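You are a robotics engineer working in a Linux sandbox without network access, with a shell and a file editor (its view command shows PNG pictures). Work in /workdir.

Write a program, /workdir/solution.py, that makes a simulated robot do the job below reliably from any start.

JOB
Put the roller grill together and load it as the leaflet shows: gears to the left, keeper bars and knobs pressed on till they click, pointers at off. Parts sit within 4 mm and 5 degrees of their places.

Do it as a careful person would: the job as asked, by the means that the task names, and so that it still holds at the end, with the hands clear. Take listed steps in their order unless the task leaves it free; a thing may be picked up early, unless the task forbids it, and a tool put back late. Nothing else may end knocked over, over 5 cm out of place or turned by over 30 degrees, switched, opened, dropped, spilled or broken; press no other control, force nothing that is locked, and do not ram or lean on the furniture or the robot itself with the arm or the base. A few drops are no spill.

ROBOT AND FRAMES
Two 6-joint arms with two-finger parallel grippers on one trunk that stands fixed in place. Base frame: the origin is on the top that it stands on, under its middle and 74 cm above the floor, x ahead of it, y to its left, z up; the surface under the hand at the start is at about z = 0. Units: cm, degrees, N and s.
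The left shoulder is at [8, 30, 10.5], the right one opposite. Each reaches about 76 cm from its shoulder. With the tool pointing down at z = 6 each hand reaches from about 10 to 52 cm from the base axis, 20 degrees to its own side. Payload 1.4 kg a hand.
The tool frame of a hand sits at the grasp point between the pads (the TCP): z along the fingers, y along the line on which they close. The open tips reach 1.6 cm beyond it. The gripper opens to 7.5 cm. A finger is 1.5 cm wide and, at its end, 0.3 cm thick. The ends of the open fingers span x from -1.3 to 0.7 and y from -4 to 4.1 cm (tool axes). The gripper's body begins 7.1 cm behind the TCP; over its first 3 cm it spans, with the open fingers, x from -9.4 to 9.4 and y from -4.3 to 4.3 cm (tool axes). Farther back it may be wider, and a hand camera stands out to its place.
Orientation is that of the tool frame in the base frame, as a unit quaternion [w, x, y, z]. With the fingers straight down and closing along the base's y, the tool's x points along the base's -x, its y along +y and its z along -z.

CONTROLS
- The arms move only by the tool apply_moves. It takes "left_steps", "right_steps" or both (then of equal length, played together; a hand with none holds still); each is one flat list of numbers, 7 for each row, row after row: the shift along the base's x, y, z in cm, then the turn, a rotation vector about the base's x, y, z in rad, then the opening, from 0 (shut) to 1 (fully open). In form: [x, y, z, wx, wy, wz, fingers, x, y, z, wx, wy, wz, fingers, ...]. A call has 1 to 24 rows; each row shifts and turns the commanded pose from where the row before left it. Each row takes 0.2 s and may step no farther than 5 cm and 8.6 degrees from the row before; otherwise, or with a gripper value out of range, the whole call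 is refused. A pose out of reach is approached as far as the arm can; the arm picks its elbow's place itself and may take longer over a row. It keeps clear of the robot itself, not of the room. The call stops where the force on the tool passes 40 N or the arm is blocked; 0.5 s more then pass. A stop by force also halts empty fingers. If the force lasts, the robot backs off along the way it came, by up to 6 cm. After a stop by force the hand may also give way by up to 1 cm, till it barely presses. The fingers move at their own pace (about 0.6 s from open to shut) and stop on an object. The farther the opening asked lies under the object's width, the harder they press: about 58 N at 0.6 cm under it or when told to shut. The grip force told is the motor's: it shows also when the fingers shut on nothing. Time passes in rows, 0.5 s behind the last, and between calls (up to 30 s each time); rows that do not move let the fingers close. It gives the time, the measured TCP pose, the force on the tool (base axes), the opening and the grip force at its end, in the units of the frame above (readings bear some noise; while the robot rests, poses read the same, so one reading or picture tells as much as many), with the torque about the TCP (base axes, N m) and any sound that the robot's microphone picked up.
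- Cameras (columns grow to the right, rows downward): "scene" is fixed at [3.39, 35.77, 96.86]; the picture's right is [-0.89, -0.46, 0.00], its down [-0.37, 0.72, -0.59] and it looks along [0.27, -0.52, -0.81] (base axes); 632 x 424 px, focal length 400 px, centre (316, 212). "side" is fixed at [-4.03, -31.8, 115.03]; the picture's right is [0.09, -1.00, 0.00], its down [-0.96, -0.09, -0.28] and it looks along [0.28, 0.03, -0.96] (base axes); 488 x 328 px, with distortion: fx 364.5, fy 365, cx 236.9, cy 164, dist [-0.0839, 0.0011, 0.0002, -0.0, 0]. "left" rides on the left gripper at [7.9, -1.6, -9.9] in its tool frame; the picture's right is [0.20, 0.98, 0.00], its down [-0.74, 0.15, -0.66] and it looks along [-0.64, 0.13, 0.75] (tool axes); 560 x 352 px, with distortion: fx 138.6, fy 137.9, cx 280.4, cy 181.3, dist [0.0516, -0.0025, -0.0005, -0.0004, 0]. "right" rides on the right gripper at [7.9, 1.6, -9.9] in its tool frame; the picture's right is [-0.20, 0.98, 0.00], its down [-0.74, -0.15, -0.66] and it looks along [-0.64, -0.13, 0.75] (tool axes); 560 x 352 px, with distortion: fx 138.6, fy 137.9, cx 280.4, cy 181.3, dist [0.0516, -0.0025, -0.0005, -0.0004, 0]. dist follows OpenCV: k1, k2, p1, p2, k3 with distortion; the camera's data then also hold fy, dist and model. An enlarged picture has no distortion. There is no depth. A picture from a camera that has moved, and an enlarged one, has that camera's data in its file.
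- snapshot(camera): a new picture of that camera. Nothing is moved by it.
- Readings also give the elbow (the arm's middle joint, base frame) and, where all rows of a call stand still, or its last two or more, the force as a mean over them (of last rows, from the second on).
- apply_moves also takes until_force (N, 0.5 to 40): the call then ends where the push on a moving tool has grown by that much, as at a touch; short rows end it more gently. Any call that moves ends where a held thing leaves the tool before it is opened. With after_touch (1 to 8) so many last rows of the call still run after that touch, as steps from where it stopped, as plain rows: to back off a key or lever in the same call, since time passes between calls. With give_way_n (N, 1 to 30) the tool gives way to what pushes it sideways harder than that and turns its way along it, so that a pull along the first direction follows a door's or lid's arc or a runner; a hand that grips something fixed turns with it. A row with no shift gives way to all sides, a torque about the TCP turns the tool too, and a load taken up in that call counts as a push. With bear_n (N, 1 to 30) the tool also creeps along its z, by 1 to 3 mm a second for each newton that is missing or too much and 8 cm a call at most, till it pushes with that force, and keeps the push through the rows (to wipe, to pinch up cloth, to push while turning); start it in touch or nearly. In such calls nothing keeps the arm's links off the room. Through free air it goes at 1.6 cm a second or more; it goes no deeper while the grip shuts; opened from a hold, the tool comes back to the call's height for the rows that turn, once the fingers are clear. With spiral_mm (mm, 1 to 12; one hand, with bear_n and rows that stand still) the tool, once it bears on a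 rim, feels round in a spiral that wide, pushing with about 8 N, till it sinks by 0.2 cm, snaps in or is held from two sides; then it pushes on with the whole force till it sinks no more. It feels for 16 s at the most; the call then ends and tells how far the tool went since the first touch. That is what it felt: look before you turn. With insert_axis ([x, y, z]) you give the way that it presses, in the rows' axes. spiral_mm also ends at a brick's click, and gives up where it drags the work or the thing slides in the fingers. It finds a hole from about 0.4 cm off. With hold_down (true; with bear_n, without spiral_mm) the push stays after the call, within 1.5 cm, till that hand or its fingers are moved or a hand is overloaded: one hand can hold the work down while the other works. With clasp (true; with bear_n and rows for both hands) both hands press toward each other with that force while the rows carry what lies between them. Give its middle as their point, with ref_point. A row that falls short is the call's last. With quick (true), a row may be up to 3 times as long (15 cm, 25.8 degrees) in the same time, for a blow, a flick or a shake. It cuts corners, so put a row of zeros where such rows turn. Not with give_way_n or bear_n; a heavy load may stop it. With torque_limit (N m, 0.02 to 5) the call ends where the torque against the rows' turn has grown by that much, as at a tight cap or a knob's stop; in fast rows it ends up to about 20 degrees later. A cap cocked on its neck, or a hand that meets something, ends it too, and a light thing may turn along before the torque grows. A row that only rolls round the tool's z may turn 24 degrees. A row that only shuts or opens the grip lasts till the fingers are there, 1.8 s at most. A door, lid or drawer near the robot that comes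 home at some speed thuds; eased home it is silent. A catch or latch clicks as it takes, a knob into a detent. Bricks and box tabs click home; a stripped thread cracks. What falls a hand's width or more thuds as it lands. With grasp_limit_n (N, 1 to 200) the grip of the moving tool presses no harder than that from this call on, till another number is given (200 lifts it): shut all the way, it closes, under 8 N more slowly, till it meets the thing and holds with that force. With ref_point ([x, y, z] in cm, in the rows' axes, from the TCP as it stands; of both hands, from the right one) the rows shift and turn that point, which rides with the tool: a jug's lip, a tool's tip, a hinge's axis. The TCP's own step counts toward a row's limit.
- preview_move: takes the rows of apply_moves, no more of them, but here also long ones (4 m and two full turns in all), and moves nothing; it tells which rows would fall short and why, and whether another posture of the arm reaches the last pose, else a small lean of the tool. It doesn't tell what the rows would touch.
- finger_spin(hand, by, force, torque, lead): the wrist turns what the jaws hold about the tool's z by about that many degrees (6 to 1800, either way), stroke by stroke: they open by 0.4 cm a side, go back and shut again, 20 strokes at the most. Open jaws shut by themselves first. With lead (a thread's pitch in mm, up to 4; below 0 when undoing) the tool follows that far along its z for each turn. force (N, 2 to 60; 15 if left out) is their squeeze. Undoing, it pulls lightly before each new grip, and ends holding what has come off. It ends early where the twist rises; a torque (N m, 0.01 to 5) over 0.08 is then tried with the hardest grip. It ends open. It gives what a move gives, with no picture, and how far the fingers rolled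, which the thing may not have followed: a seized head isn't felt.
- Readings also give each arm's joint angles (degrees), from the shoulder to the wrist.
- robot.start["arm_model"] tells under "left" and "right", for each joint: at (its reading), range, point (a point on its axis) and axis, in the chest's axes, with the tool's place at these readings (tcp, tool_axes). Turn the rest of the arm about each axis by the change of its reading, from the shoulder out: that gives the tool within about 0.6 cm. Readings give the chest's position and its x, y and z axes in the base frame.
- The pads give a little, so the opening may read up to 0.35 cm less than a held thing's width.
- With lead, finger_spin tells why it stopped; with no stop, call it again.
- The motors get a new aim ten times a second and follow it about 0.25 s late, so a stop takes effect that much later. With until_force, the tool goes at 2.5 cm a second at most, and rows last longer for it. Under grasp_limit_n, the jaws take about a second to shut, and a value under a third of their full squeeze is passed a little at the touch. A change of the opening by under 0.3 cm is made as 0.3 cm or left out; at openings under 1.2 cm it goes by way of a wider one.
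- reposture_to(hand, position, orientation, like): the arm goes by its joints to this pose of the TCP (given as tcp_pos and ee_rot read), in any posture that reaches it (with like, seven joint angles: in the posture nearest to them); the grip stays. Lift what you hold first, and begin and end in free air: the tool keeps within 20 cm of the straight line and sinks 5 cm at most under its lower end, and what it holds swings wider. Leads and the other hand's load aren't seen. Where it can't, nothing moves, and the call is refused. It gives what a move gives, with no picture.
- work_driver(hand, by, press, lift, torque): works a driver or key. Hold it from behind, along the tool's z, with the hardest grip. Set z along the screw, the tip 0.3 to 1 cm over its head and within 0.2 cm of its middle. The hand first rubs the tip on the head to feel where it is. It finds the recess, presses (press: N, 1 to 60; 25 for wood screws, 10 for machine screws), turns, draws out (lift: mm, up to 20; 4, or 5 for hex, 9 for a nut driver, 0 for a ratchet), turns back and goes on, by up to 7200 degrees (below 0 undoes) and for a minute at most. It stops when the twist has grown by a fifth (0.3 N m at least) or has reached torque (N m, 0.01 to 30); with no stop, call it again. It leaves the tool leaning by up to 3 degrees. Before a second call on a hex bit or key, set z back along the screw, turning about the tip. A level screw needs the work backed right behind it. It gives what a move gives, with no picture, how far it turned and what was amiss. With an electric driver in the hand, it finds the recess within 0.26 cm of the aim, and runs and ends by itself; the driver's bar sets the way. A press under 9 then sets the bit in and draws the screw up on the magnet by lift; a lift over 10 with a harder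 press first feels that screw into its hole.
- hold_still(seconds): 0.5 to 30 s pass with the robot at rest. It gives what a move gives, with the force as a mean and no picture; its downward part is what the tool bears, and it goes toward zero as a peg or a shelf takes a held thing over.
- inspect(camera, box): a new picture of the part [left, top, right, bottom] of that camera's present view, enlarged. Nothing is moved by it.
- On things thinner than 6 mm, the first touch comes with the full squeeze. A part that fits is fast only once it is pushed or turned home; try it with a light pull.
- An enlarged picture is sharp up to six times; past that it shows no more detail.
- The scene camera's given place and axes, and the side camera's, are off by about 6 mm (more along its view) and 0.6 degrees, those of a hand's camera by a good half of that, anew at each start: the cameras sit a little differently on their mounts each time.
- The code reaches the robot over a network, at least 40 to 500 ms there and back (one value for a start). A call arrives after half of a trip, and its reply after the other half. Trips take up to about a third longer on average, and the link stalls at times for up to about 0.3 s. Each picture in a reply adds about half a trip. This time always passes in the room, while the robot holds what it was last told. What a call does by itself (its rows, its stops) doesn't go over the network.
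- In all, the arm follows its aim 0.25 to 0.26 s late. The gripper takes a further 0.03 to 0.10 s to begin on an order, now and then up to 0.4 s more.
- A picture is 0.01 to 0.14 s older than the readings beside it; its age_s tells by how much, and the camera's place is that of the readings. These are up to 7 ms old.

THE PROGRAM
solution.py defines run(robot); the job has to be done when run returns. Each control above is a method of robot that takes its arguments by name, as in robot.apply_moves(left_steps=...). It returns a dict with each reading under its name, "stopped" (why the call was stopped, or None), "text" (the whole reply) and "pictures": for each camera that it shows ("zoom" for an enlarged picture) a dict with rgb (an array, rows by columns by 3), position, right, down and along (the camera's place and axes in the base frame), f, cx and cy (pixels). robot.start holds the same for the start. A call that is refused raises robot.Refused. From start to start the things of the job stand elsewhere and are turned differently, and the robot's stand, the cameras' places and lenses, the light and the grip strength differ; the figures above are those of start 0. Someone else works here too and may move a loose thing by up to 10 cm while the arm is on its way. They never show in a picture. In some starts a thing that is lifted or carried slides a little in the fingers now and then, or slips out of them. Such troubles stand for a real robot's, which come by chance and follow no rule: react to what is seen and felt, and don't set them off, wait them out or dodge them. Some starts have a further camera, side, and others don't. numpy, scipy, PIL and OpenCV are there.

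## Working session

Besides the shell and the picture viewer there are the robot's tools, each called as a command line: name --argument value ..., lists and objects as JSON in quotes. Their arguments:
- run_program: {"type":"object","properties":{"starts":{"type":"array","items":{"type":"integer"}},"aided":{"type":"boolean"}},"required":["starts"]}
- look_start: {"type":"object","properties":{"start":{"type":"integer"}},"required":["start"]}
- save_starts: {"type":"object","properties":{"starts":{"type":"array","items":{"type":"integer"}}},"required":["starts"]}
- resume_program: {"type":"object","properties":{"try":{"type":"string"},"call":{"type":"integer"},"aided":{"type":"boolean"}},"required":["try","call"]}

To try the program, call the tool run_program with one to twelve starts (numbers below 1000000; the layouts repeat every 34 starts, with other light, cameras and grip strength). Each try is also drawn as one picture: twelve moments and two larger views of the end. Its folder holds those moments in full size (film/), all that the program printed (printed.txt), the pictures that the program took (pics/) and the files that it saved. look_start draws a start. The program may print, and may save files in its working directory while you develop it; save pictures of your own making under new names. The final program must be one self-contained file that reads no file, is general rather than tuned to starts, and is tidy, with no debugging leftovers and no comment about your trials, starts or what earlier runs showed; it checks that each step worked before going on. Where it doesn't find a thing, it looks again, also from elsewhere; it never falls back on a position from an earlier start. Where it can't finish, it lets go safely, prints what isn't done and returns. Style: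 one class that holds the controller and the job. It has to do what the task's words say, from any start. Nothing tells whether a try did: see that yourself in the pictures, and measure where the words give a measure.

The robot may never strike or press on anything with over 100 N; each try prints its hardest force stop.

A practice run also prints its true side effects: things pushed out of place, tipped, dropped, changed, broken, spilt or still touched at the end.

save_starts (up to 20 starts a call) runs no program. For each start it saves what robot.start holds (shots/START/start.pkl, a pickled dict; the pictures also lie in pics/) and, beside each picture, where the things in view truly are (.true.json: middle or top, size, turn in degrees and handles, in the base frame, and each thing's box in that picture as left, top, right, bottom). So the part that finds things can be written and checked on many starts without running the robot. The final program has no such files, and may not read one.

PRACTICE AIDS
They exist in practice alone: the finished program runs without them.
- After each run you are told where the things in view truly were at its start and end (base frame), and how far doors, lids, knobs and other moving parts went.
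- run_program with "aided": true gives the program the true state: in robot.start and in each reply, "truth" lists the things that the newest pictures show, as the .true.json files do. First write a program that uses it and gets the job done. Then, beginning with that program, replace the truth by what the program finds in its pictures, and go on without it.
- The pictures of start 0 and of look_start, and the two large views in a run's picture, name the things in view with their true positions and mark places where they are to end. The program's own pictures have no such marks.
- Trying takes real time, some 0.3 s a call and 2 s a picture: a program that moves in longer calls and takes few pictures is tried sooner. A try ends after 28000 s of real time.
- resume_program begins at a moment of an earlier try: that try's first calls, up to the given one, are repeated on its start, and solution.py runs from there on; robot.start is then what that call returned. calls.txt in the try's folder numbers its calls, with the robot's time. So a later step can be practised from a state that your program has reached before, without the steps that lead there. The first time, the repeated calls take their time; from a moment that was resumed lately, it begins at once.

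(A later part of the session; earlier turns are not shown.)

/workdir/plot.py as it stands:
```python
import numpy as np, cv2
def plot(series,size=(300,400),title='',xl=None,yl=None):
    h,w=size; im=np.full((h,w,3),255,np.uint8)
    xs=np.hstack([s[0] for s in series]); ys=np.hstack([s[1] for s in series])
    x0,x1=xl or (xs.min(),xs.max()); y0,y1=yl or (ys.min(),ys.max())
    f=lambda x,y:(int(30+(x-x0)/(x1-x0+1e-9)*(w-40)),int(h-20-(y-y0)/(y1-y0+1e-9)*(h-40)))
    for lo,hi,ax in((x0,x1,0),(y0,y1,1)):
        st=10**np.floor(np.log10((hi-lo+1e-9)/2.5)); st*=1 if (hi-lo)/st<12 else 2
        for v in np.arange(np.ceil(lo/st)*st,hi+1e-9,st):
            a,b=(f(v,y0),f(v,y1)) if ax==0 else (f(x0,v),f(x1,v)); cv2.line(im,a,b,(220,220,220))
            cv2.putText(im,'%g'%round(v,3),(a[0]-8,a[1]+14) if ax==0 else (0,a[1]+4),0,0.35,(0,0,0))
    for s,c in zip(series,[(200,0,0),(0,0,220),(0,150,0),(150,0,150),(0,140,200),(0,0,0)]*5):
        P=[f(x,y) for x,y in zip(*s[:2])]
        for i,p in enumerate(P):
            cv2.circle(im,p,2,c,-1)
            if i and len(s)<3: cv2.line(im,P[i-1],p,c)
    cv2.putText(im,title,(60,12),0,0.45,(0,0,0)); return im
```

```bash
cd /workdir && cat src/e_move.py src/f_see.py
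```

```text
# ---------------------------------------------------------------- the controller and the job


Stuck = TimeoutError
LIFT = 3.5
RELAY_COST = 5


class GrillBuilder:
    """Moves the arms, keeps track of what the hand cameras have seen, and does the job."""

    def __init__(self, robot):
        self.robot = robot
        self.random = np.random.default_rng(0)
        self.arms = [make_arm(robot.start, name) for name in ("left", "right")]
        self.things = []
        self.clutter = [block((2, 10), (y - 10, y + 10), (0, 2)) for y in (-30, 30)]
        self.unseen = [block((17, 75), (-200, 200), (0, 11.5)), block((47, 75), (-200, 200), (0, 18)), block((55, 75), (-200, 200), (0, 28))]
        self.note(robot.start)
        for arm in self.arms:
            arm.aim = arm.angles.copy()

    # ------------------------------------------------------------ moving

    def note(self, reply):
        self.reply = reply
        for arm in self.arms:
            arm.readings = arm.signs * (np.radians(reply[f"{arm.name}_joint angles"])[JOINTS] - STRAIGHT_AHEAD)
            arm.angles = arm.readings + arm.offsets
            arm.hand = tool_at(arm, arm.angles)
            arm.width = reply[f"{arm.name}_width"]
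            if arm.load:
                arm.load.pose = arm.hand @ arm.load.grip

    def send(self, arm, aims, **options):
        """Commands these joint readings one after the other; false if the robot stopped on the way."""
        rows = []
        for aim in aims:
            first, last = tool_at(arm, np.array([arm.aim, aim]))
            count = int(max(length(last[:3, 3] - first[:3, 3]) / 4.5, length(twist(inverse(first) @ last)[3:]) / 0.14)) + 1
            tools = tool_at(arm, np.linspace(arm.aim, aim, count + 1))
            rows += list(np.c_[np.diff(tools[:, :3, 3], axis=0), twist(tools[1:] @ inverse(tools[:-1]))[:, 3:]])
            arm.aim = aim
        steps = np.c_[rows, np.full(len(rows), arm.opening / FULL_WIDTH)]
        for part in np.array_split(steps, (len(steps) + 23) // 24):
            self.note(self.robot.apply_moves(**{f"{arm.name}_steps": part.ravel().tolist()}, **options))
            if self.reply["stopped"]:
                arm.aim = arm.readings
                return False
        return True

    def drive(self, arm, path):
        """Leads the joints through these angles, aiming past each by the lag that its friction causes."""
        aims, reached, ways = [arm.aim], arm.angles, np.zeros(6)
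        for angles in path:
            moving = np.abs(angles - reached) > 0.07 * DEGREE
            ways = np.where(moving, np.sign(angles - reached), ways)
            reached = np.where(moving, angles, reached)
            aims.append(np.where(moving, angles - arm.offsets + np.where(ways > 0, arm.lags[1], arm.lags[0]), aims[-1]))
        if not self.send(arm, aims[1:]):
            return False
        for lags, way in zip(arm.lags, (-1, 1)):
            seen = way * np.clip(way * (arm.aim - arm.readings), -0.5 * FRICTION, 3 * FRICTION)
            lags += 0.8 * (ways == way) * (seen - lags)
        return True

    def miss(self, arm, angles):
        """How far the hand is from where these angles would put it."""
        error = twist(inverse(arm.hand) @ tool_at(arm, angles))
        return length(error * (1, 1, 1, 8, 8, 8))

    def settle(self, arm, angles, tolerance, tries=5):
        for _ in range(tries):
            if self.miss(arm, angles) < tolerance or not self.drive(arm, [angles]):
                break
        return self.miss(arm, angles) < 2 * tolerance

    def slide(self, arm, tool, pace=1.0):
        """Moves the hand straight to a pose, by at most pace cm in a row; false if it is out of reach."""
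        way = twist(inverse(arm.hand) @ tool)
        shares = eased(length(way * (1, 1, 1, 15, 15, 15)) / pace)
        path, spare = angles_for(arm, arm.hand @ untwist(shares[:, None] * way))
        return spare.min() > -2 * DEGREE and self.drive(arm, path)

    def steer(self, arm, grip, goal, tolerance, tries=4):
        """Brings a frame that rides with the hand to an upright pose, and tells by how much it misses.

        Small misses are made up by shoulder and wrist alone, which place the hand more finely than the other joints.
        """
        def misses(angles):
            return twist(inverse(goal) @ tool_at(arm, angles) @ grip) * (1, 1, 0.4, 3, 3, 10)

        fine = np.eye(6)[[1, 3, 4, 5]]
        for _ in range(tries):
            miss = misses(arm.angles)
            if length(miss) < tolerance:
                break
            slopes = (misses(arm.angles + 1e-4 * fine) - miss) / 1e-4
            angles = arm.angles - np.linalg.lstsq(slopes.T, miss, rcond=None)[0] @ fine
            if length(misses(angles)) < 0.7 * tolerance and np.abs(angles - arm.angles).max() < 3 * DEGREE and room(arm, angles) > 0:
                moved = self.drive(arm, np.linspace(arm.angles, angles, 3)[1:])
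            else:
                moved = self.slide(arm, goal @ inverse(grip), 0.7)
            if not moved:
                break
        return length(misses(arm.angles))

    def bear(self, arm, point, force):
        """Pushes straight down through a point with about this force, by the give of the joints."""
        rise = carry(tool_at(arm, arm.angles + 1e-4 * np.eye(6)) @ inverse(arm.hand), point)[:, 2] - point[2]
        torques = -force * rise / 1e-4 / 100
        aim = arm.readings + torques / STIFFNESS + FRICTION * np.tanh(torques / STIFFNESS / FRICTION)
        return self.send(arm, np.linspace(arm.aim, aim, 6)[1:])

    def set_fingers(self, arm, opening, force=200):
        arm.opening = np.clip(opening, 0, FULL_WIDTH)
        self.send(arm, [arm.aim], grasp_limit_n=force)

    def clearance(self, arm, angles, opening, load=None, grip=None, ignored=()):
        """For stacked joint angles: where the beads of hand, load and arm are, and how far from any obstacle."""
        balls = hand_beads(arm, opening)
        if load:
            balls = np.vstack([balls, np.c_[carry(grip, load.kind.balls[:, :3]), load.kind.balls[:, 3]]])
        moves, as_read = links(arm, angles), links(arm, angles - arm.offsets)
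        points, radii = carry(moves[5] @ arm.tool, balls[:, :3]), balls[:, 3]
        own = np.min([distance(carry(inverse(as_read[link]) @ as_read[5] @ arm.tool, balls[:, :3]), blocks)
                      for link, blocks in arm_blocks(arm)[:2]], axis=0)
        limbs, radius = link_beads(arm, moves)
        points = np.concatenate([points, limbs], axis=-2)
        gaps = points[..., 2].copy()
        gaps[..., :len(radii)] = np.minimum(gaps[..., :len(radii)], own)
        other = self.arms[arm is self.arms[0]]
        obstacles = [(np.eye(4), ROOM + self.unseen)]
        obstacles += [(links(other, other.angles)[link], blocks) for link, blocks in arm_blocks(other)]
        obstacles += [(thing.pose, thing.kind.blocks) for thing in self.things if not any(thing is item for item in (load, *ignored))]
        for place, blocks in obstacles:
            local = carry(inverse(place), points.reshape(-1, 3)).reshape(points.shape)
            near = distance(local, [around(blocks)]) < 8
            gaps[near] = np.minimum(gaps[near], distance(local[near], blocks))
        return points, gaps - np.r_[radii, np.full(limbs.shape[-2], radius)]

    def route(self, arm, goal, margin):
        """A curve of joint angles to the goal that keeps off all obstacles, or None."""
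        shares = np.r_[0, eased(22)]
        weights = np.c_[(1 - shares) ** 3, 3 * shares * (1 - shares) ** 2, 3 * shares ** 2 * (1 - shares), shares ** 3]
        for scatter in (0, 0.1, 0.2, 0.3, 0.3, 0.45, 0.45, 0.6, 0.6, 0.9, 0.9, 1.2, 1.2):
            knots = np.tile(np.linspace(arm.angles, goal, 4), (20 if scatter else 1, 1, 1))
            knots[:, 1:3] += scatter * self.random.normal((0, -0.7, -0.2, 0.3, 0, 0), (0.4, 0.6, 0.6, 0.7, 0.4, 0.6), (len(knots), 2, 6))
            knots[:, 1:3] = np.clip(knots[:, 1:3], *(arm.limits + arm.offsets))
            curves = weights @ knots
            points, gaps = self.clearance(arm, curves, arm.opening, arm.load, arm.load and arm.load.grip)
            leaving, nearing = (gaps[:, [end]] - 0.3 + 0.25 * length(points - points[:, [end]]) for end in (0, -1))
            clear = (gaps > np.minimum(margin, np.minimum(leaving, nearing))).all((1, 2))
            if clear.any():
                return min(zip(length(np.diff(points, axis=1)).sum((1, 2))[clear], curves[clear]), key=lambda item: item[0])[1]
        return None

    def travel(self, arm, goal, margin=2.5):
        """Takes the arm to these joint angles by a free way; false if there is none or it is stopped."""
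        curve = self.route(arm, goal, margin)
        if curve is None:
            return False
        tools = tool_at(arm, curve)
        steps = twist(inverse(tools[:-1]) @ tools[1:])
        rows = np.r_[0, np.cumsum(np.maximum(length(steps[:, :3]) / 4, length(steps[:, 3:]) / 0.125) + 1e-6)]
        legs = int(rows[-1] / 14) + 1
        for leg in range(legs):
            marks = (leg + eased(rows[-1] / legs)) * rows[-1] / legs
            if not self.drive(arm, np.transpose([np.interp(marks, rows, angles) for angles in curve.T])):
                return False
        return self.settle(arm, goal, 0.8, 2)

    def park(self, arm):
        """Folds an arm up, turned away from the other one."""
        angles = np.array([np.sign(arm.points[0, 1]) * 35, -15, 5, 65, 0, 0]) * DEGREE
        return self.miss(arm, angles) < 4 or self.travel(arm, angles)

    # ------------------------------------------------------------ looking

    def look_from_above(self, arm, target, reach, earlier=()):
        """Takes the hand camera to a steep view of a point, unlike the earlier joint angles; false if it can't."""
        count = 1500
        slants = self.random.normal(0, 0.4, (count, 3)) * (1, 1, 0)
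        ranges = reach * self.random.uniform(0.85, 1.2, count)
        sights = pose(target, slants) @ spins(Z, self.random.uniform(-np.pi, np.pi, count)) @ pose(ranges[:, None] * Z, np.pi * X)
        tools = sights @ pose(vectors=self.random.normal((0, 0.17, 0), (0.12, 0.03, 0), (count, 3))) @ pose(-arm.mount[:3, 3])
        angles, spare = angles_for(arm, tools)
        costs = 4 * length(slants) ** 2 + 3 * np.abs(np.log(ranges / reach)) + 0.3 * length(angles - arm.angles)
        costs += sum(3 * np.exp(-length((angles - past) * (2, 2, 2, 1.5, 1.5, 1)) ** 2) for past in earlier)
        chosen = [index for index in np.argsort(costs) if spare[index] > 4 * DEGREE][:60]
        if chosen:
            gaps = self.clearance(arm, angles[chosen], arm.opening)[1].min(1)
            chosen = np.array(chosen)[gaps > 4]
        return any(self.travel(arm, angles[index]) for index in chosen[:3])

    def picture(self, arm, points):
        """A view from the hand camera that is enlarged to show these points."""
        eye, lens = arm.hand @ arm.mount, self.robot.start["pictures"][arm.name]
        local = carry(inverse(eye), points)
        flat = np.clip(local[:, :2] / np.maximum(local[:, 2:], 0.1), -2, 2)
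        pixels = (lens["cx"], lens["cy"]) + lens["f"] * flat * (1 + lens["dist"][0] * length(flat)[:, None] ** 2)
        size = np.array(lens["rgb"].shape[1::-1])
        low, high = np.clip([pixels.min(0) - 6, pixels.max(0) + 6], 0, size)
        half = np.maximum((high - low) / 2, size / 10)
        middle = np.clip((low + high) / 2, half, size - half)
        reply = self.robot.inspect(camera=arm.name, box=np.r_[middle - half, middle + half].round().astype(int).tolist())
        view = make_view(reply["pictures"]["zoom"], eye)
        view.arm, view.screens = arm, [(make_shape(gripper_solids(arm.width), 20), arm.hand, 0.25)]
        return view

    def best_fit(self, view, shape, guess, doubt, screens=(), tries=1, enough=0.72):
        """The best of several fits, which begin at the guess and at likely poses around it."""
        best = fit(view, shape, guess, doubt, screens)
        for _ in range(tries - 1):
            if best.score < enough:
                start = guess @ untwist(self.random.multivariate_normal(np.zeros(6), doubt))
                best = max(best, fit(view, shape, guess, doubt, screens, start), key=lambda item: item.score)
        return best

    # ------------------------------------------------------------ calibrating the arms on the grill

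    def calibrate(self):
        """Learns how each arm differs from its model, from views of its fingers and of the grill.

        For each arm the state holds the joints' offsets, the camera's offset on its mount and the foot's shift;
        then come the grill's x, y and heading.
        """
        errors = np.r_[np.array([1, 0.7, 0.7, 3, 2, 2]) * DEGREE, 0.3, 0.3, 0.4, [0.4 * DEGREE] * 3, 1, 1, 0.2]
        self.state, self.state_doubt = np.zeros(33), np.diag(np.r_[errors, errors, 0, 0, 0]) ** 2
        for number, arm in enumerate(self.arms):
            self.park(self.arms[1 - number])
            earlier, good = [], 0
            while good < 6 and len(earlier) < 14:
                self.look_from_above(arm, self.grill.pose[:3, 3] + 6 * Z, 34, earlier)
                earlier.append(arm.angles)
                good += self.learn_from_grill(arm, number)
                if len(earlier) <= 2:
                    self.learn_from_fingers(arm, number)
            if good < 3:
                raise Stuck(f"the {arm.name} camera can't make out the grill")

    def learn_from_fingers(self, arm, number):
        view = self.picture(arm, carry(arm.hand, FINGERS.corners))
        view.screens = [(make_shape([(box((-9, 0.8), (-8, 8), (-9, -4.6)), DARK)], 20), arm.hand, 0)]
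        self.learn(view, FINGERS, lambda states: inverse(arm.given_mount @ untwist(states[..., 15 * number + 6:][..., :6])),
                   spread(0.02, 0.001), 0.5)

    def learn_from_grill(self, arm, number):
        def predict(states):
            own, grill = states[..., 15 * number:], states[..., 30:]
            hands = pose(own[..., 12:15] - arm.shift) @ tool_at(arm, arm.readings + own[..., :6])
            eyes = hands @ arm.given_mount @ untwist(own[..., 6:12])
            return inverse(eyes) @ pose(grill * (1, 1, 0), grill * (0, 0, 1))

        view = self.picture(arm, carry(self.grill.pose, GRILL.shape.corners * (1.3, 1.4, 1)))
        for attempt in range(2):
            if attempt or not self.state_doubt[30, 30]:
                place = self.spot_grill(view)
                if place is None:
                    return False
                self.state[30:] = *place[:2, 3], heading(place)
                self.state_doubt[30:], self.state_doubt[:, 30:] = 0, 0
                self.state_doubt[30:, 30:] = np.diag([2, 2, 0.08]) ** 2
            if self.learn(view, GRILL.shape, predict, spread_from(inverse(predict(self.state)), ARM_DOUBT), 0.7):
                self.grill.pose = pose(self.state[30:] * (1, 1, 0), self.state[30:] * (0, 0, 1))
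                return True
        return False

    def learn(self, view, shape, predict, noise, enough):
        """A Kalman update from a fit of a shape, whose pose before the camera follows from the state by predict."""
        def slopes(state):
            return twist(inverse(predict(state)) @ predict(state + 1e-5 * np.eye(len(state)))).T / 1e-5

        prior, doubt = self.state, self.state_doubt
        expected = slopes(prior) @ doubt @ slopes(prior).T + noise
        found = self.best_fit(view, shape, view.eye @ predict(prior), 3 * expected, tries=25, enough=enough + 0.03)
        seen, state = inverse(view.eye) @ found.pose, prior
        surprise = twist(inverse(predict(prior)) @ seen)
        if found.score < enough or surprise @ np.linalg.solve(expected + found.doubt, surprise) > 60:
            return False
        for _ in range(3):
            slope = slopes(state)
            gain = doubt @ slope.T @ np.linalg.inv(slope @ doubt @ slope.T + found.doubt + noise)
            state = prior + gain @ (twist(inverse(predict(state)) @ seen) + slope @ (state - prior))
        self.state, self.state_doubt = state, doubt - gain @ slope @ doubt
        for arm, own in zip(self.arms, state[:30].reshape(2, 15)):
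            arm.offsets, arm.mount, arm.shift = own[:6], arm.given_mount @ untwist(own[6:12]), own[12:]
        self.note(self.reply)
        return True

    def find_leaflet(self, arm):
        """Finds the leaflet that stands behind the grill, so that the arms can keep off it."""
        guess = pose((52, self.grill.pose[1, 3] + 4, 0), -np.pi / 2 * Z)
        earlier = []
        for _ in range(4):
            self.look_from_above(arm, carry(guess, (0, 0, 8)), 45, earlier)
            earlier.append(arm.angles)
            view = self.picture(arm, carry(guess, LEAFLET.shape.corners * (1.6, 1.3, 1.2)))
            found = self.best_fit(view, LEAFLET.shape, guess, spread(4, 0.006, 0.2, 0.05), [(GRILL.shape, self.grill.pose, 0.3)], 30, 0.85)
            if found.score > 0.75 and found.share > 0.5:
                self.things.append(Record(kind=LEAFLET, pose=found.pose, seat=None))
                return found.pose[1, 3]
        raise Stuck("the leaflet can't be made out, so the arms can't keep off it")
```

```bash
cd /workdir && cat src/g_plan.py src/h_job.py; cat dev.py x3.py mk.sh load.py ed.py
```

```text
    # ------------------------------------------------------------ choosing arm and grasp

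    def reach_costs(self, arm, tools, rise):
        """What it costs to bring the hand straight down to these poses from so high above, and the angles on the way."""
        angles, spare = angles_for(arm, pose(np.multiply.outer((0, rise / 2, rise), Z)) @ tools[..., None, :, :])
        spare = spare.min(-1)
        slant = np.arccos(np.clip(-tools[..., 2, 2], -1, 1))
        return np.where(spare > 2 * DEGREE, 3 * np.exp(-np.maximum(spare, 0) / (5 * DEGREE)) + (slant / 0.8) ** 2, np.inf), angles

    def stations(self, arm, thing, place, grasps, rise, seating):
        """For each grasp, the cost and the tool pose of the best way to hold the thing at this place."""
        kind = thing.kind
        tools = place @ alike(kind)[:, None] @ grasps
        costs, angles = self.reach_costs(arm, tools, rise)
        costs += (tools[..., 2, 1] / 0.35) ** 2
        possible = np.isfinite(costs)
        if possible.any():
            floor = place[2, 3] - kind.height if not seating else 0
            points, gaps = self.clearance(arm, angles[possible], kind.width + (kind.play if seating else 1.0), ignored=[thing])
            fingers = np.minimum(gaps, points[..., 2] - floor)[..., :FINGER_BEADS].min((1, 2))
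            body = gaps[..., FINGER_BEADS:].min((1, 2))
            costs[possible] += np.where((fingers > -0.08) & (body > 0), 0, np.inf)
            costs[possible] += 3 * np.maximum(1 - fingers / 0.35, 0) ** 2 + 4 * np.maximum(1 - body / 1.8, 0) ** 2
        best = costs.argmin(0), np.arange(len(grasps))
        return costs[best], tools[best]

    def seat_pose(self, kind, seat):
        """Where a thing is let go over its seat in the grill."""
        return self.grill.pose @ pose(kind.drop * Z) @ seat

    def plan(self, things, seat):
        """The cheapest way to get one of these things to the seat, if need be by laying it down on the way."""
        kind = things[0].kind
        grasps, plans = kind.grasps, []
        for thing in things:
            takes = [self.stations(arm, thing, thing.pose, grasps.poses, LIFT, False) for arm in self.arms]
            gives = [self.stations(arm, thing, self.seat_pose(kind, seat), grasps.poses, kind.entry + 0.7, True)[0] for arm in self.arms]
            starts = np.array([costs for costs, _ in takes]) + grasps.costs
            totals = starts + gives
            number, index = np.unravel_index(totals.argmin(), totals.shape)
            plans.append(Record(thing=thing, starts=starts, ends=np.array(gives) + grasps.costs, takes=takes,
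                                cost=totals.min(), number=number, index=index, spot=None))
        best = min(plans, key=lambda item: item.cost)
        easiest = min(plans, key=lambda item: item.starts.min())
        if best.cost > easiest.starts.min() + easiest.ends.min() + RELAY_COST:
            best = min([best, *self.relays(easiest)], key=lambda item: item.cost)
        if np.isfinite(best.cost):
            best.arm, best.grasp = self.arms[best.number], inverse(best.thing.pose) @ best.takes[best.number][1][best.index]
            return best
        return None

    def relays(self, plan):
        """Plans that lay the thing on a free spot of the table, from where another grasp can take it on."""
        thing, kind = plan.thing, plan.thing.kind
        spots = pose(box(range(8, 52, 3), range(-54, 55, 4), [kind.height]))[:, None] @ spins(Z, np.radians(range(0, 360, 30)))
        spots = spots.reshape(-1, 4, 4)
        room_left = self.free_room(carry(spots, kind.balls[:, :3]), thing).min(1)
        spots, room_left = spots[room_left > 3.5], room_left[room_left > 3.5]
        costs = 8 / room_left
        for others in (plan.starts, plan.ends):
            options = [self.reach_costs(arm, spots[:, None] @ kind.grasps.poses[index], LIFT)[0].ravel() + own[index]
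                       for arm, own in zip(self.arms, others) for index in np.argsort(own)[:16] if np.isfinite(own[index])]
            costs = costs + np.min(options + [np.full(len(spots), np.inf)], axis=0)
        for index in [index for index in np.argsort(costs) if np.isfinite(costs[index])][:40:2]:
            there = np.array([self.stations(arm, thing, spots[index], kind.grasps.poses, LIFT, False)[0] for arm in self.arms])
            totals = plan.starts + there
            number, grasp = np.unravel_index(totals.argmin(), totals.shape)
            cost = totals.min() + (there + plan.ends).min() + 8 / room_left[index] + RELAY_COST - 2
            yield Record(thing=thing, takes=plan.takes, cost=cost, number=number, index=grasp, spot=spots[index])

    def free_room(self, points, moved):
        """How far points over the table lie from its edges and from all that stands on it but the moved thing."""
        gaps = np.minimum(distance(points, ROOM + self.clutter), -distance(points, [self.table]))
        for thing in self.things:
            if thing is not moved:
                gaps = np.minimum(gaps, distance(carry(inverse(thing.pose), points), [around(thing.kind.blocks)]))
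        return gaps

    # ------------------------------------------------------------ taking and placing

    def sight(self, view, thing, doubt, tries=1):
        """Fits a thing to the view, from its known pose with this doubt; takes over the pose if the fit is good."""
        screens = [(other.kind.shape, other.pose, 0.15) for other in self.things if other is not thing]
        found = self.best_fit(view, thing.kind.shape, thing.pose, doubt, screens, tries)
        if found.score > 0.5:
            thing.pose = found.pose
        return found.score > 0.5

    def sight_loose(self, arm, thing, shift):
        view = self.picture(arm, carry(thing.pose, thing.kind.shape.corners + 2 * np.sign(thing.kind.shape.corners)))
        doubt = spread(shift, 0.02, 0.15, shift / length(thing.kind.shape.corners).max())
        good = self.sight(view, thing, doubt + spread_from(inverse(thing.pose) @ view.eye, VIEW_DOUBT), 8)
        thing.pose = levelled(thing.kind, thing.pose)
        return good

    def sight_grill(self, view, shift):
        grill = self.grill
        grill.pose = pose(grill.pose[:3, 3] * (1, 1, 0), heading(grill.pose) * Z)
        good = self.sight(view, grill, spread(shift, 0, 0, shift / 20) + spread_from(inverse(grill.pose) @ view.eye, VIEW_DOUBT), 8)
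        for thing in self.things:
            if thing.seat is not None:
                thing.pose = grill.pose @ thing.seat
        return good

    def sight_load(self, view):
        arm = view.arm
        good = self.sight(view, arm.load, spread_from(inverse(arm.load.grip), GRIP_DOUBT), 8)
        arm.load.grip = inverse(arm.hand) @ arm.load.pose
        return good

    def leaned_back(self, arm, angles, rise):
        """The joint angles after the shoulder alone has raised the hand by so much."""
        reach = length(tool_at(arm, angles)[:2, 3] - arm.points[0, :2])
        return angles - np.eye(6)[1] * rise / max(reach, 20)

    def hover(self, arm, tool):
        """Takes the hand to a pose a little above this one."""
        angles, spare = angles_for(arm, pose(4 * Z) @ tool)
        return self.travel(arm, angles if spare > DEGREE else self.leaned_back(arm, angles_for(arm, tool)[0], 4))

    def pick(self, plan):
        arm, thing, kind = plan.arm, plan.thing, plan.thing.kind
        grip = inverse(plan.grasp)
        self.park(self.arms[arm is self.arms[0]])
        arm.opening = kind.width + 1.7
        if not self.hover(arm, pose(LIFT * Z) @ thing.pose @ plan.grasp) or not self.sight_loose(arm, thing, 0.6):
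            return False
        self.steer(arm, grip, pose(LIFT * Z) @ thing.pose, 0.4, 2)
        if not self.sight_loose(arm, thing, 0.2):
            return False
        self.steer(arm, grip, pose(LIFT / 2 * Z) @ thing.pose, 0.25, 2)
        self.steer(arm, grip, thing.pose, 0.15, 3)
        thing.grip = inverse(arm.hand) @ thing.pose
        thing.grip[1, 3] = grip[1, 3]
        self.set_fingers(arm, 0, kind.squeeze)
        arm.load = thing
        self.slide(arm, pose(LIFT * Z) @ arm.hand, 0.8)
        return self.sight_load(self.picture(arm, carry(thing.pose, kind.shape.corners * 1.3)))

    def look_at_seat(self, arm, seat, shift):
        kind = arm.load.kind
        view = self.picture(arm, np.vstack([carry(arm.load.pose, kind.shape.corners), carry(self.grill.pose @ seat, box((-9, 9), (-9, 9), [0]))]))
        return self.sight_load(view) and self.sight_grill(view, shift)

    def mount(self, arm, seat):
        thing, kind = arm.load, arm.load.kind
        above = kind.entry + 0.7
        costs, tools = self.stations(arm, thing, self.seat_pose(kind, seat), inverse(thing.grip)[None], above, True)
        held = inverse(self.grill.pose) @ tools[0] @ thing.grip
        if not self.hover(arm, pose(above * Z) @ tools[0]) or not self.look_at_seat(arm, seat, 0.5):
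            return False

        def lower(rise, tolerance, tries):
            upright = inverse(seat) @ pose(-kind.drop * Z) @ held
            return self.steer(arm, thing.grip @ inverse(upright), pose(rise * Z) @ self.seat_pose(kind, seat), tolerance, tries)

        for rise, tolerance in ((above + 0.6, 0.25), (kind.entry + 0.3, 0.1)):
            lower(rise, tolerance, 5)
            if not self.look_at_seat(arm, seat, 0.15):
                return False
        lower(kind.entry + 0.25, 0.08, 4)
        lags = arm.lags.copy()
        for rise in np.linspace(kind.entry, 0, int(kind.entry / 0.7) + 2)[1:]:
            lower(rise, 0.12, 2)
        self.look_at_seat(arm, seat, 0.15)
        if kind.clicks:
            for force in (8, 14, 20, 26, 32):
                if not self.bear(arm, thing.pose[:3, 3], force):
                    break
            self.bear(arm, thing.pose[:3, 3], 0)
            self.look_at_seat(arm, seat, 0.15)
        arm.lags = lags
        self.set_fingers(arm, kind.width + kind.play)
        arm.load, thing.seat = None, seat
        thing.pose = self.grill.pose @ seat
        self.slide(arm, pose(min(above, 3) * Z) @ arm.hand, 0.8)
        self.drive(arm, np.linspace(arm.angles, self.leaned_back(arm, arm.angles, 3), 4)[1:])
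        return True

    def lay_down(self, arm, spot):
        thing, kind = arm.load, arm.load.kind
        costs, tools = self.stations(arm, thing, spot, inverse(thing.grip)[None], LIFT, False)
        if not self.hover(arm, pose(LIFT * Z) @ tools[0]):
            return False
        self.sight_load(self.picture(arm, carry(thing.pose, kind.shape.corners * 1.3)))
        place = tools[0] @ thing.grip
        self.steer(arm, np.eye(4), pose(1.2 * Z) @ tools[0], 0.3, 2)
        self.slide(arm, pose(-0.1 * Z) @ tools[0], 0.4)
        self.set_fingers(arm, kind.width + 1.7)
        arm.load = None
        thing.pose = levelled(kind, thing.pose)
        self.slide(arm, pose((LIFT + 1) * Z) @ arm.hand, 0.8)
        return True

    def install(self, kind, seat):
        for _ in range(6):
            plan = self.plan([thing for thing in self.things if thing.kind is kind and thing.seat is None], seat)
            if not self.pick(plan):
                self.recover(plan)
            elif plan.spot is not None:
                self.lay_down(plan.arm, plan.spot)
            elif self.mount(plan.arm, seat):
                return True
            else:
                self.recover(plan)

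# ================= development only
import pickle, time, traceback
np.set_printoptions(precision=2,suppress=True,linewidth=190)
LOG=open('log.txt','w'); T0=time.process_time(); SHOTS=[]; COUNT=[0]
NAMES={'roller grill':GRILL,'drip pan':PAN,'steel roller':ROLLER,'keeper bar':KEEPER,'dial knob':KNOB,'bratwurst':BRATWURST}
def say(*a): print(f'[{COUNT[0]} {time.process_time()-T0:.0f}s]',*a,file=LOG,flush=True)
def brief(T): t=twist(T); return np.r_[t[:3],np.degrees(t[3:])]
def true_pose(t):
    c=np.array(t['centre'],float)
    if t['name']=='roller grill': c[2]=0
    return pose(c,Z*np.radians(t['yaw']))
class Tap:
    def __init__(s,r): s.r=r; s.start=r.start; s.Refused=r.Refused; s.truth=r.start.get('truth')
    def __getattr__(s,n):
        f=getattr(s.r,n)
        def g(**k):
            COUNT[0]+=1; r=f(**k)
            if r.get('truth'): s.truth=r['truth']
            if r.get('stopped'): say('STOP',r['stopped'])
            for l in r['text'].split('\n'):
                if any(w in l for w in('sound','click','thud','short','heard')): say('TEXT',l[:200])
            return r
        return g
def overlay(view,shape,place,screens=(),im=None,col=(0,255,0)):
    if im is None: im=np.ascontiguousarray((view.colours-25).astype(np.uint8)[:,:,::-1])
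    l=seen_outline(view,shape,place,screens,600)
    for u in project(view,carry(inverse(view.eye)@place,l.points)).round().astype(int): im[u[1],u[0]]=col
    return im
class Dev(GrillBuilder):
    gauge=np.eye(4)
    def calibrate(self):
        super().calibrate()
        for o in self.state[:30].reshape(2,15): say('cal',np.degrees(o[:6]),o[6:9],o[12:])
        if self.robot.truth:
            g=[t for t in self.robot.truth if t['name']=='roller grill']
            if g: self.gauge=self.grill.pose@inverse(true_pose(g[0])); say('gauge',brief(self.gauge))
    def picture(self,arm,points):
        v=super().picture(arm,points); v.id=len(SHOTS); v.call=COUNT[0]
        SHOTS.append(dict(png=cv2.imencode('.png',(v.colours-25).astype(np.uint8))[1],eye=v.eye,f=v.f,centre=v.centre,hand=arm.hand,width=arm.width,arm=arm.name,angles=arm.angles,readings=arm.readings,offsets=arm.offsets,mount=arm.mount,gauge=self.gauge,truth=self.robot.truth,fits=[],tag=getattr(self,'tag',''),call=COUNT[0]))
        return v
    def best_fit(self,view,shape,guess,doubt,screens=(),*a,**k):
        r=super().best_fit(view,shape,guess,doubt,screens,*a,**k)
        name=next((q.name for q in (*NAMES.values(),LEAFLET) if q.shape is shape),'fingers')
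        SHOTS[view.id]['fits'].append(dict(name=name,guess=guess,doubt=doubt,pose=r.pose,score=r.score,share=r.share,screens=[(next((q.name for q in (*NAMES.values(),LEAFLET) if q.shape is s),None),p,g) for s,p,g in screens]))
        err=''
        if self.robot.truth:
            c=[inverse(self.gauge@true_pose(t))@r.pose for t in self.robot.truth if t['name'] in NAMES and NAMES[t['name']].shape is shape]
            if c: err='err '+str(brief(min(c,key=lambda T:length(T[:3,3]))))
        say(f'v{view.id} {name} {r.score:.2f} sh{r.share:.2f} d',brief(inverse(guess)@r.pose),err)
        return r
    def travel(self,arm,goal,*a,**k):
        ok=super().travel(arm,goal,*a,**k)
        if not ok: say('travel failed',arm.name,np.degrees(goal),np.degrees(arm.angles))
        return ok
def finish(c):
    pickle.dump(SHOTS,open('shots.pkl','wb')); say('end',c.reply['time'])
class Exp(Dev):
    def spot_grill(self,view):
        return [true_pose(t) for t in self.robot.truth if t['name']=='roller grill'][0]@pose((1,-1,0),Z*0.04)
    def steer(self,arm,grip,goal,tol,tries=4):
        n=COUNT[0]; m=super().steer(arm,grip,goal,tol,tries); say(f' steer {COUNT[0]-n} calls miss {m:.2f}/{tol}',brief(inverse(goal)@arm.hand@grip),'F',np.array(self.reply[arm.name+'_contact_force'])); return m
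    def bear(self,arm,point,force):
        ok=super().bear(arm,point,force); say(' bear',force,ok,'z',round(arm.hand[2,3],2),'F',np.array(self.reply[arm.name+'_contact_force'])); return ok
    def set_fingers(self,arm,o,force=200):
        super().set_fingers(arm,o,force); say(' fingers',o,'->',arm.width,self.reply[arm.name+'_grip_force'])
    def look_at_seat(self,arm,seat,shift):
        ok=super().look_at_seat(arm,seat,shift); say(' seat rel',ok,brief(inverse(self.grill.pose@seat)@arm.load.pose)); return ok
    def pick(self,plan):
        say('PICK',plan.thing.kind.name,plan.arm.name,round(plan.cost,1),plan.thing.pose[:3,3],'relay' if plan.spot is not None else ''); return super().pick(plan)
    def recover(self,plan):
        arm=plan.arm; say('RECOVER')
        if arm.load and arm.width>0.5*arm.load.kind.width and 'left the tool' not in str(self.reply['stopped']): raise Stuck('holding')
        arm.load=None; arm.lags=np.array([-FRICTION,FRICTION]); self.set_fingers(arm,4.5); self.robot.snapshot(camera='scene')
        c=[self.gauge@true_pose(t) for t in self.robot.truth if NAMES.get(t['name']) is plan.thing.kind]
        plan.thing.pose=min(c,key=lambda T:length(T[:2,3]-plan.thing.pose[:2,3]))
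    def mount(self,arm,seat):
        say('MOUNT'); return super().mount(arm,seat)
def run(robot):
    c=Exp(Tap(robot))
    try:
        c.grill=Record(kind=GRILL,pose=c.spot_grill(None),seat=None); c.things.append(c.grill)
        c.park(c.arms[0]); c.calibrate()
        mid=c.find_leaflet(c.arms[1]); c.things[-1].seat=None; c.unseen=[]; c.table=block((-6,74),(mid-56,mid+56),(-50,50))
        c.robot.snapshot(camera='scene')
        seen={}
        for t in list(robot.start['truth'])+list(c.robot.truth): seen[(t['name'],tuple(t['centre']))]=t
        for t in seen.values():
            k=t['name']
            if k in NAMES and k!='roller grill': c.things.append(Record(kind=NAMES[k],pose=c.gauge@true_pose(t),seat=None))
            elif k in('roller rest','sausage board'):
                h=(7.5,12) if k=='roller rest' else (6,9); P=carry(true_pose(t),box((-h[0],h[0]),(-h[1],h[1]),[0])); c.clutter.append(block(*zip(P.min(0)[:2],P.max(0)[:2]),(0,2)))
        say([t.kind.name for t in c.things])
        for kind in PARTS:
            for seat in kind.seats:
                if not c.install(kind,seat): raise Stuck('mount')
        for a in c.arms: c.park(a)
    except Exception: say(traceback.format_exc())
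    finally: finish(c)
#!/bin/bash
cat /workdir/src/[a-y]_*.py /workdir/dev.py /workdir/$1 > /workdir/solution.py; python -m py_compile /workdir/solution.py
import os; os.environ["OMP_NUM_THREADS"]=os.environ["OPENBLAS_NUM_THREADS"]="1"
import pickle,glob,time,sys
for _f in ('a_head','b_shapes','c_vision','d_arm'): exec(open(f'/workdir/src/{_f}.py').read())
from montage import montage
np.set_printoptions(precision=2,suppress=True,linewidth=190)
KINDS={k.name:k.shape for k in (GRILL,LEAFLET,PAN,ROLLER,KEEPER,KNOB,BRATWURST)}; KINDS.update({k.name:k.shape for k in (FINGERS,REST,BOARD)})
def shots(run): return pickle.load(open(glob.glob(f'/workdir/runs/{run}/shots.pkl')[0],'rb'))
def view_of(s):
    v=Record(eye=s['eye'],f=s['f'],centre=s['centre'],colours=cv2.imdecode(s['png'],1).astype(np.float32)+25)
    v.screens=[(make_shape(gripper_solids(s['width']),20),s['hand'],0.25)]; return v
def brief(T): t=twist(T); return np.r_[t[:3],np.degrees(t[3:])]
def overlay(view,shape,place,screens=(),im=None,col=(0,255,0),z=1):
    if im is None: im=cv2.resize(np.ascontiguousarray((view.colours-25).astype(np.uint8)[:,:,::-1]),None,fx=z,fy=z,interpolation=cv2.INTER_CUBIC)
    l=seen_outline(view,shape,place,screens,700)
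    for u in ((project(view,carry(inverse(view.eye)@place,l.points))+0.5)*z).astype(int): im[u[1],u[0]:u[0]+1+(z>1)]=col
    return im
def true_pose(t):
    c=np.array(t['centre'],float)
    if t['name']=='roller grill': c[2]=0
    return pose(c,Z*np.radians(t['yaw']))
def sub(f,a,b):
    f='/workdir/'+f; s=open(f).read(); assert s.count(a)==1,(f,s.count(a),a); open(f,'w').write(s.replace(a,b))
def cut(f,a,b,new):
    """replace from marker a up to (not including) marker b"""
    f='/workdir/'+f; s=open(f).read(); i=s.index(a); j=s.index(b,i+1) if b else len(s); open(f,'w').write(s[:i]+new+s[j:])
```

```bash
cd /workdir && cat mock.py truth.py x7.py d7.py d4.py sv.py; cat d7.out | head
```

```text
import os; os.environ["OMP_NUM_THREADS"]=os.environ["OPENBLAS_NUM_THREADS"]="1"
import pickle,glob,time,sys
for _f in sorted(glob.glob('/workdir/src/[a-d]_*.py')): exec(open(_f).read())
exec(''.join(open(_f).read() for _f in sorted(glob.glob('/workdir/src/[e-y]_*.py'))))
from truth import truth
np.set_printoptions(precision=1,suppress=True,linewidth=190)
NAMES={'roller grill':GRILL,'drip pan':PAN,'steel roller':ROLLER,'keeper bar':KEEPER,'dial knob':KNOB,'bratwurst':BRATWURST}
LEAF=pickle.load(open('/workdir/leaf.pkl','rb'))
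def true_pose(t):
    c=np.array(t['centre'],float)
    if t['name']=='roller grill': c[2]=0
    return pose(c,Z*np.radians(t['yaw']))
class Mock(GrillBuilder):
    def __init__(s,n):
        super().__init__(Record(start=pickle.load(open(f'/workdir/shots/{n}/start.pkl','rb'))))
        tr=truth(n); s.unseen=[]
        for k,v in tr.items():
            for t in v:
                if k in NAMES: s.things.append(Record(kind=NAMES[k],pose=true_pose(t),seat=None))
                elif k in('roller rest','sausage board'):
                    h=(7.5,12) if k=='roller rest' else (6,9); P=carry(true_pose(t),box((-h[0],h[0]),(-h[1],h[1]),[0])); s.clutter.append(block(*zip(P.min(0)[:2],P.max(0)[:2]),(0,2)))
        s.grill=[t for t in s.things if t.kind is GRILL][0]
        x,y,a=LEAF[n]; s.things.append(Record(kind=LEAFLET,pose=pose((x,y,0),Z*np.radians(a)),seat=None)); s.table=block((-6,74),(y-56,y+56),(-50,50))
        for arm in s.arms: s.jump(arm,np.array([np.sign(arm.points[0, 1]) * 35, -15, 5, 65, 0, 0]) * DEGREE)
    def jump(s,arm,q): arm.angles=q; arm.hand=tool_at(arm,q)
if __name__=='__main__':
  for n in map(int,sys.argv[1:]) if sys.argv[1:] else range(34):
    c=Mock(n); out=[]; t0=time.time()
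    for kind in PARTS:
        o=kind.name[:2]+':'
        for seat in kind.seats:
            for hop in range(4):
                loose=[t for t in c.things if t.kind is kind and t.seat is None]
                if not loose: o+=' ?'; break
                p=c.plan(loose,seat)
                if p is None: o+=' FAIL'+str([t.pose[:2,3].round() for t in loose][0]); break
                o+=f' {p.arm.name[0].upper()}{p.cost:.0f}'
                if p.spot is not None: p.thing.pose=p.spot; o+='>'; continue
                p.thing.pose=c.grill.pose@seat; p.thing.seat=seat; break
        out.append(o.replace('> ','>'))
    print(n,' | '.join(out),f'{time.time()-t0:.0f}s',flush=True)
import json,pickle,glob,os
def truth(s):
    th={}
    for f in glob.glob(f'/workdir/shots/{s}/pics/*.true.json'):
        for t in json.load(open(f))['things']:
            th[(t['name'],tuple(t['centre']))]=t
    by={}
    for (n,c),t in sorted(th.items()): by.setdefault(n,[]).append(t)
    return by
class Exp(Dev):
    def spot_grill(self,view):
        return [true_pose(t) for t in self.robot.truth if t['name']=='roller grill'][0]@pose((1,-1,0),Z*0.04)
def run(robot):
    c=Exp(Tap(robot))
    try:
        say(list(robot.start.keys()))
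        c.grill=Record(kind=GRILL,pose=c.spot_grill(None),seat=None); c.things.append(c.grill)
        c.park(c.arms[0]); c.park(c.arms[1]); c.tag='first'
        for arm in c.arms:
            c.look_from_above(arm,np.array([35,0,8.]),40); c.picture(arm,box((15,55),(-38,38),[8])); c.park(arm)
        say(list(c.reply.keys())); c.tag='cal'
        c.calibrate(); c.tag='leaf'
        mid=c.find_leaflet(c.arms[1]); c.unseen=[block((0,75),(-200,200),(0,5))]
        c.tag='survey'
        for arm,ts in ((c.arms[1],[(36,-25),(58,-28),(58,-46),(36,-46),(14,-45),(14,-25)]),(c.arms[0],[(12,0),(14,25),(14,45),(36,45),(36,25),(58,33)])):
            c.park(c.arms[arm is c.arms[0]])
            for x,y in ts:
                t=np.array([x,mid+y,0.]); ok=c.look_from_above(arm,t,40)
                c.picture(arm,t+box((-20,20),(-20,20),[0])); SHOTS[-1].update(target=t,grill=c.grill.pose,leaflet=c.things[1].pose,arms=[dict(a.__dict__) for a in c.arms]); say('survey',t,ok,(arm.hand@arm.mount)[:3,3]-t)
    except Exception: say(traceback.format_exc())
    finally: finish(c)
exec(open('/workdir/load.py').read()); cv2.setNumThreads(1)
from truth import truth
NAMES={'bratwurst':BRATWURST,'drip pan':PAN,'keeper bar':KEEPER,'dial knob':KNOB,'steel roller':ROLLER,'roller rest':REST,'sausage board':BOARD}
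rng=np.random.default_rng(0)
def best_fit(view, shape, guess, doubt, screens=(), tries=1, enough=0.78):
    best = fit(view, shape, guess, doubt, screens)
    for k in range(tries - 1):
        if 0.4+0.04*k<best.score < enough:
            start = guess @ untwist(rng.multivariate_normal(np.zeros(6), doubt))
            best = max(best, fit(view, shape, guess, doubt, screens, start), key=lambda item: item.score)
    return best
for st in map(int,sys.argv[1:]):
    S=shots(f'022_start{st}'); tr=truth(st%34); out=[]
    for i,s in enumerate(S):
        if s['tag']!='survey': continue
        v=view_of(s); v.screens+=[(GRILL.shape,s['grill'],0.3),(LEAFLET.shape,s['leaflet'],0.3)]
        for name,kind in NAMES.items():
            T=[s['gauge']@true_pose(t) for t in tr.get(name,[])]; size=length(kind.shape.corners).max(); fs=[]
            for h in {kind.height,kind.height+kind.raised}:
                for Q in propose(v,kind,s['target']+h*Z,22)[:10]:
                    fs.append(best_fit(v,kind.shape,Q,spread(0.35,kind.lean,0.25,0.35/size),tries=5))
            for f in sorted(fs,key=lambda f:-f.score):
                if f.score<0.6: break
                sh=seen_outline(v,kind.shape,f.pose,[],400).share
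                errs=[brief(inverse(P@F)@f.pose) for P in T for F in kind.flips]
                e=min(errs,key=lambda e:length(e[:2])+abs(e[5])/60) if errs else np.full(6,99.)
                if sh<0.3 or (sh<0.5*f.share): continue
                out.append(dict(st=st,view=i,name=name,score=f.score,share=sh,pose=f.pose,err=e,true=length(e[:2])<2.2 and abs(e[5])<10,known=bool(T)))
                if f.score>0.7: v.screens.append((kind.shape,f.pose,0.2))
    pickle.dump(out,open(f'ver_{st}.pkl','wb'))
exec(open('/workdir/load.py').read())
from plot import plot
A=sum([pickle.load(open(f,'rb')) for f in sorted(glob.glob('ver_*.pkl'))],[]); ims=[]
for name in sorted({a['name'] for a in A}):
    B=[a for a in A if a['name']==name]
    ims.append(plot([([a['score'] for a in B if a['true']==t]+[0.6],[a['share'] for a in B if a['true']==t]+[0.3],0) for t in (1,0)],(330,390),name,(0.6,0.9),(0.3,1.0)))
montage(ims,'/workdir/m.png',4,1)
# sv.py run cols zoom ids...  -> m.png with last fit of each name drawn
exec(open('/workdir/load.py').read())
S=shots(sys.argv[1]); z=float(sys.argv[3]); ims=[]; labs=[]
for i in map(int,sys.argv[4:]):
    s=S[i]; v=view_of(s); im=cv2.resize(np.ascontiguousarray((v.colours-25).astype(np.uint8)[:,:,::-1]),None,fx=z,fy=z,interpolation=cv2.INTER_CUBIC if z>=1 else cv2.INTER_AREA); lab=f'v{i}'
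    for f in {f['name']:f for f in s['fits']}.values() if s['tag']!='survey' else s['fits']:
        if f['name']=='fingers': v.screens=[]
        overlay(v,KINDS[f['name']],f['pose'],[(KINDS[n],p,g) for n,p,g in f['screens'] if n],im,(0,255,0) if f['name']=='grill' else (255,255,0),z); lab+=f" {f['name'][:4]} {f['score']:.2f}"
    ims.append(im); labs.append(lab)
montage(ims,'/workdir/m.png',int(sys.argv[2]),1,labs)
```

```bash
cd /workdir && pgrep -af d7.py; python d4.py && echo ok
```

```text
ok
```

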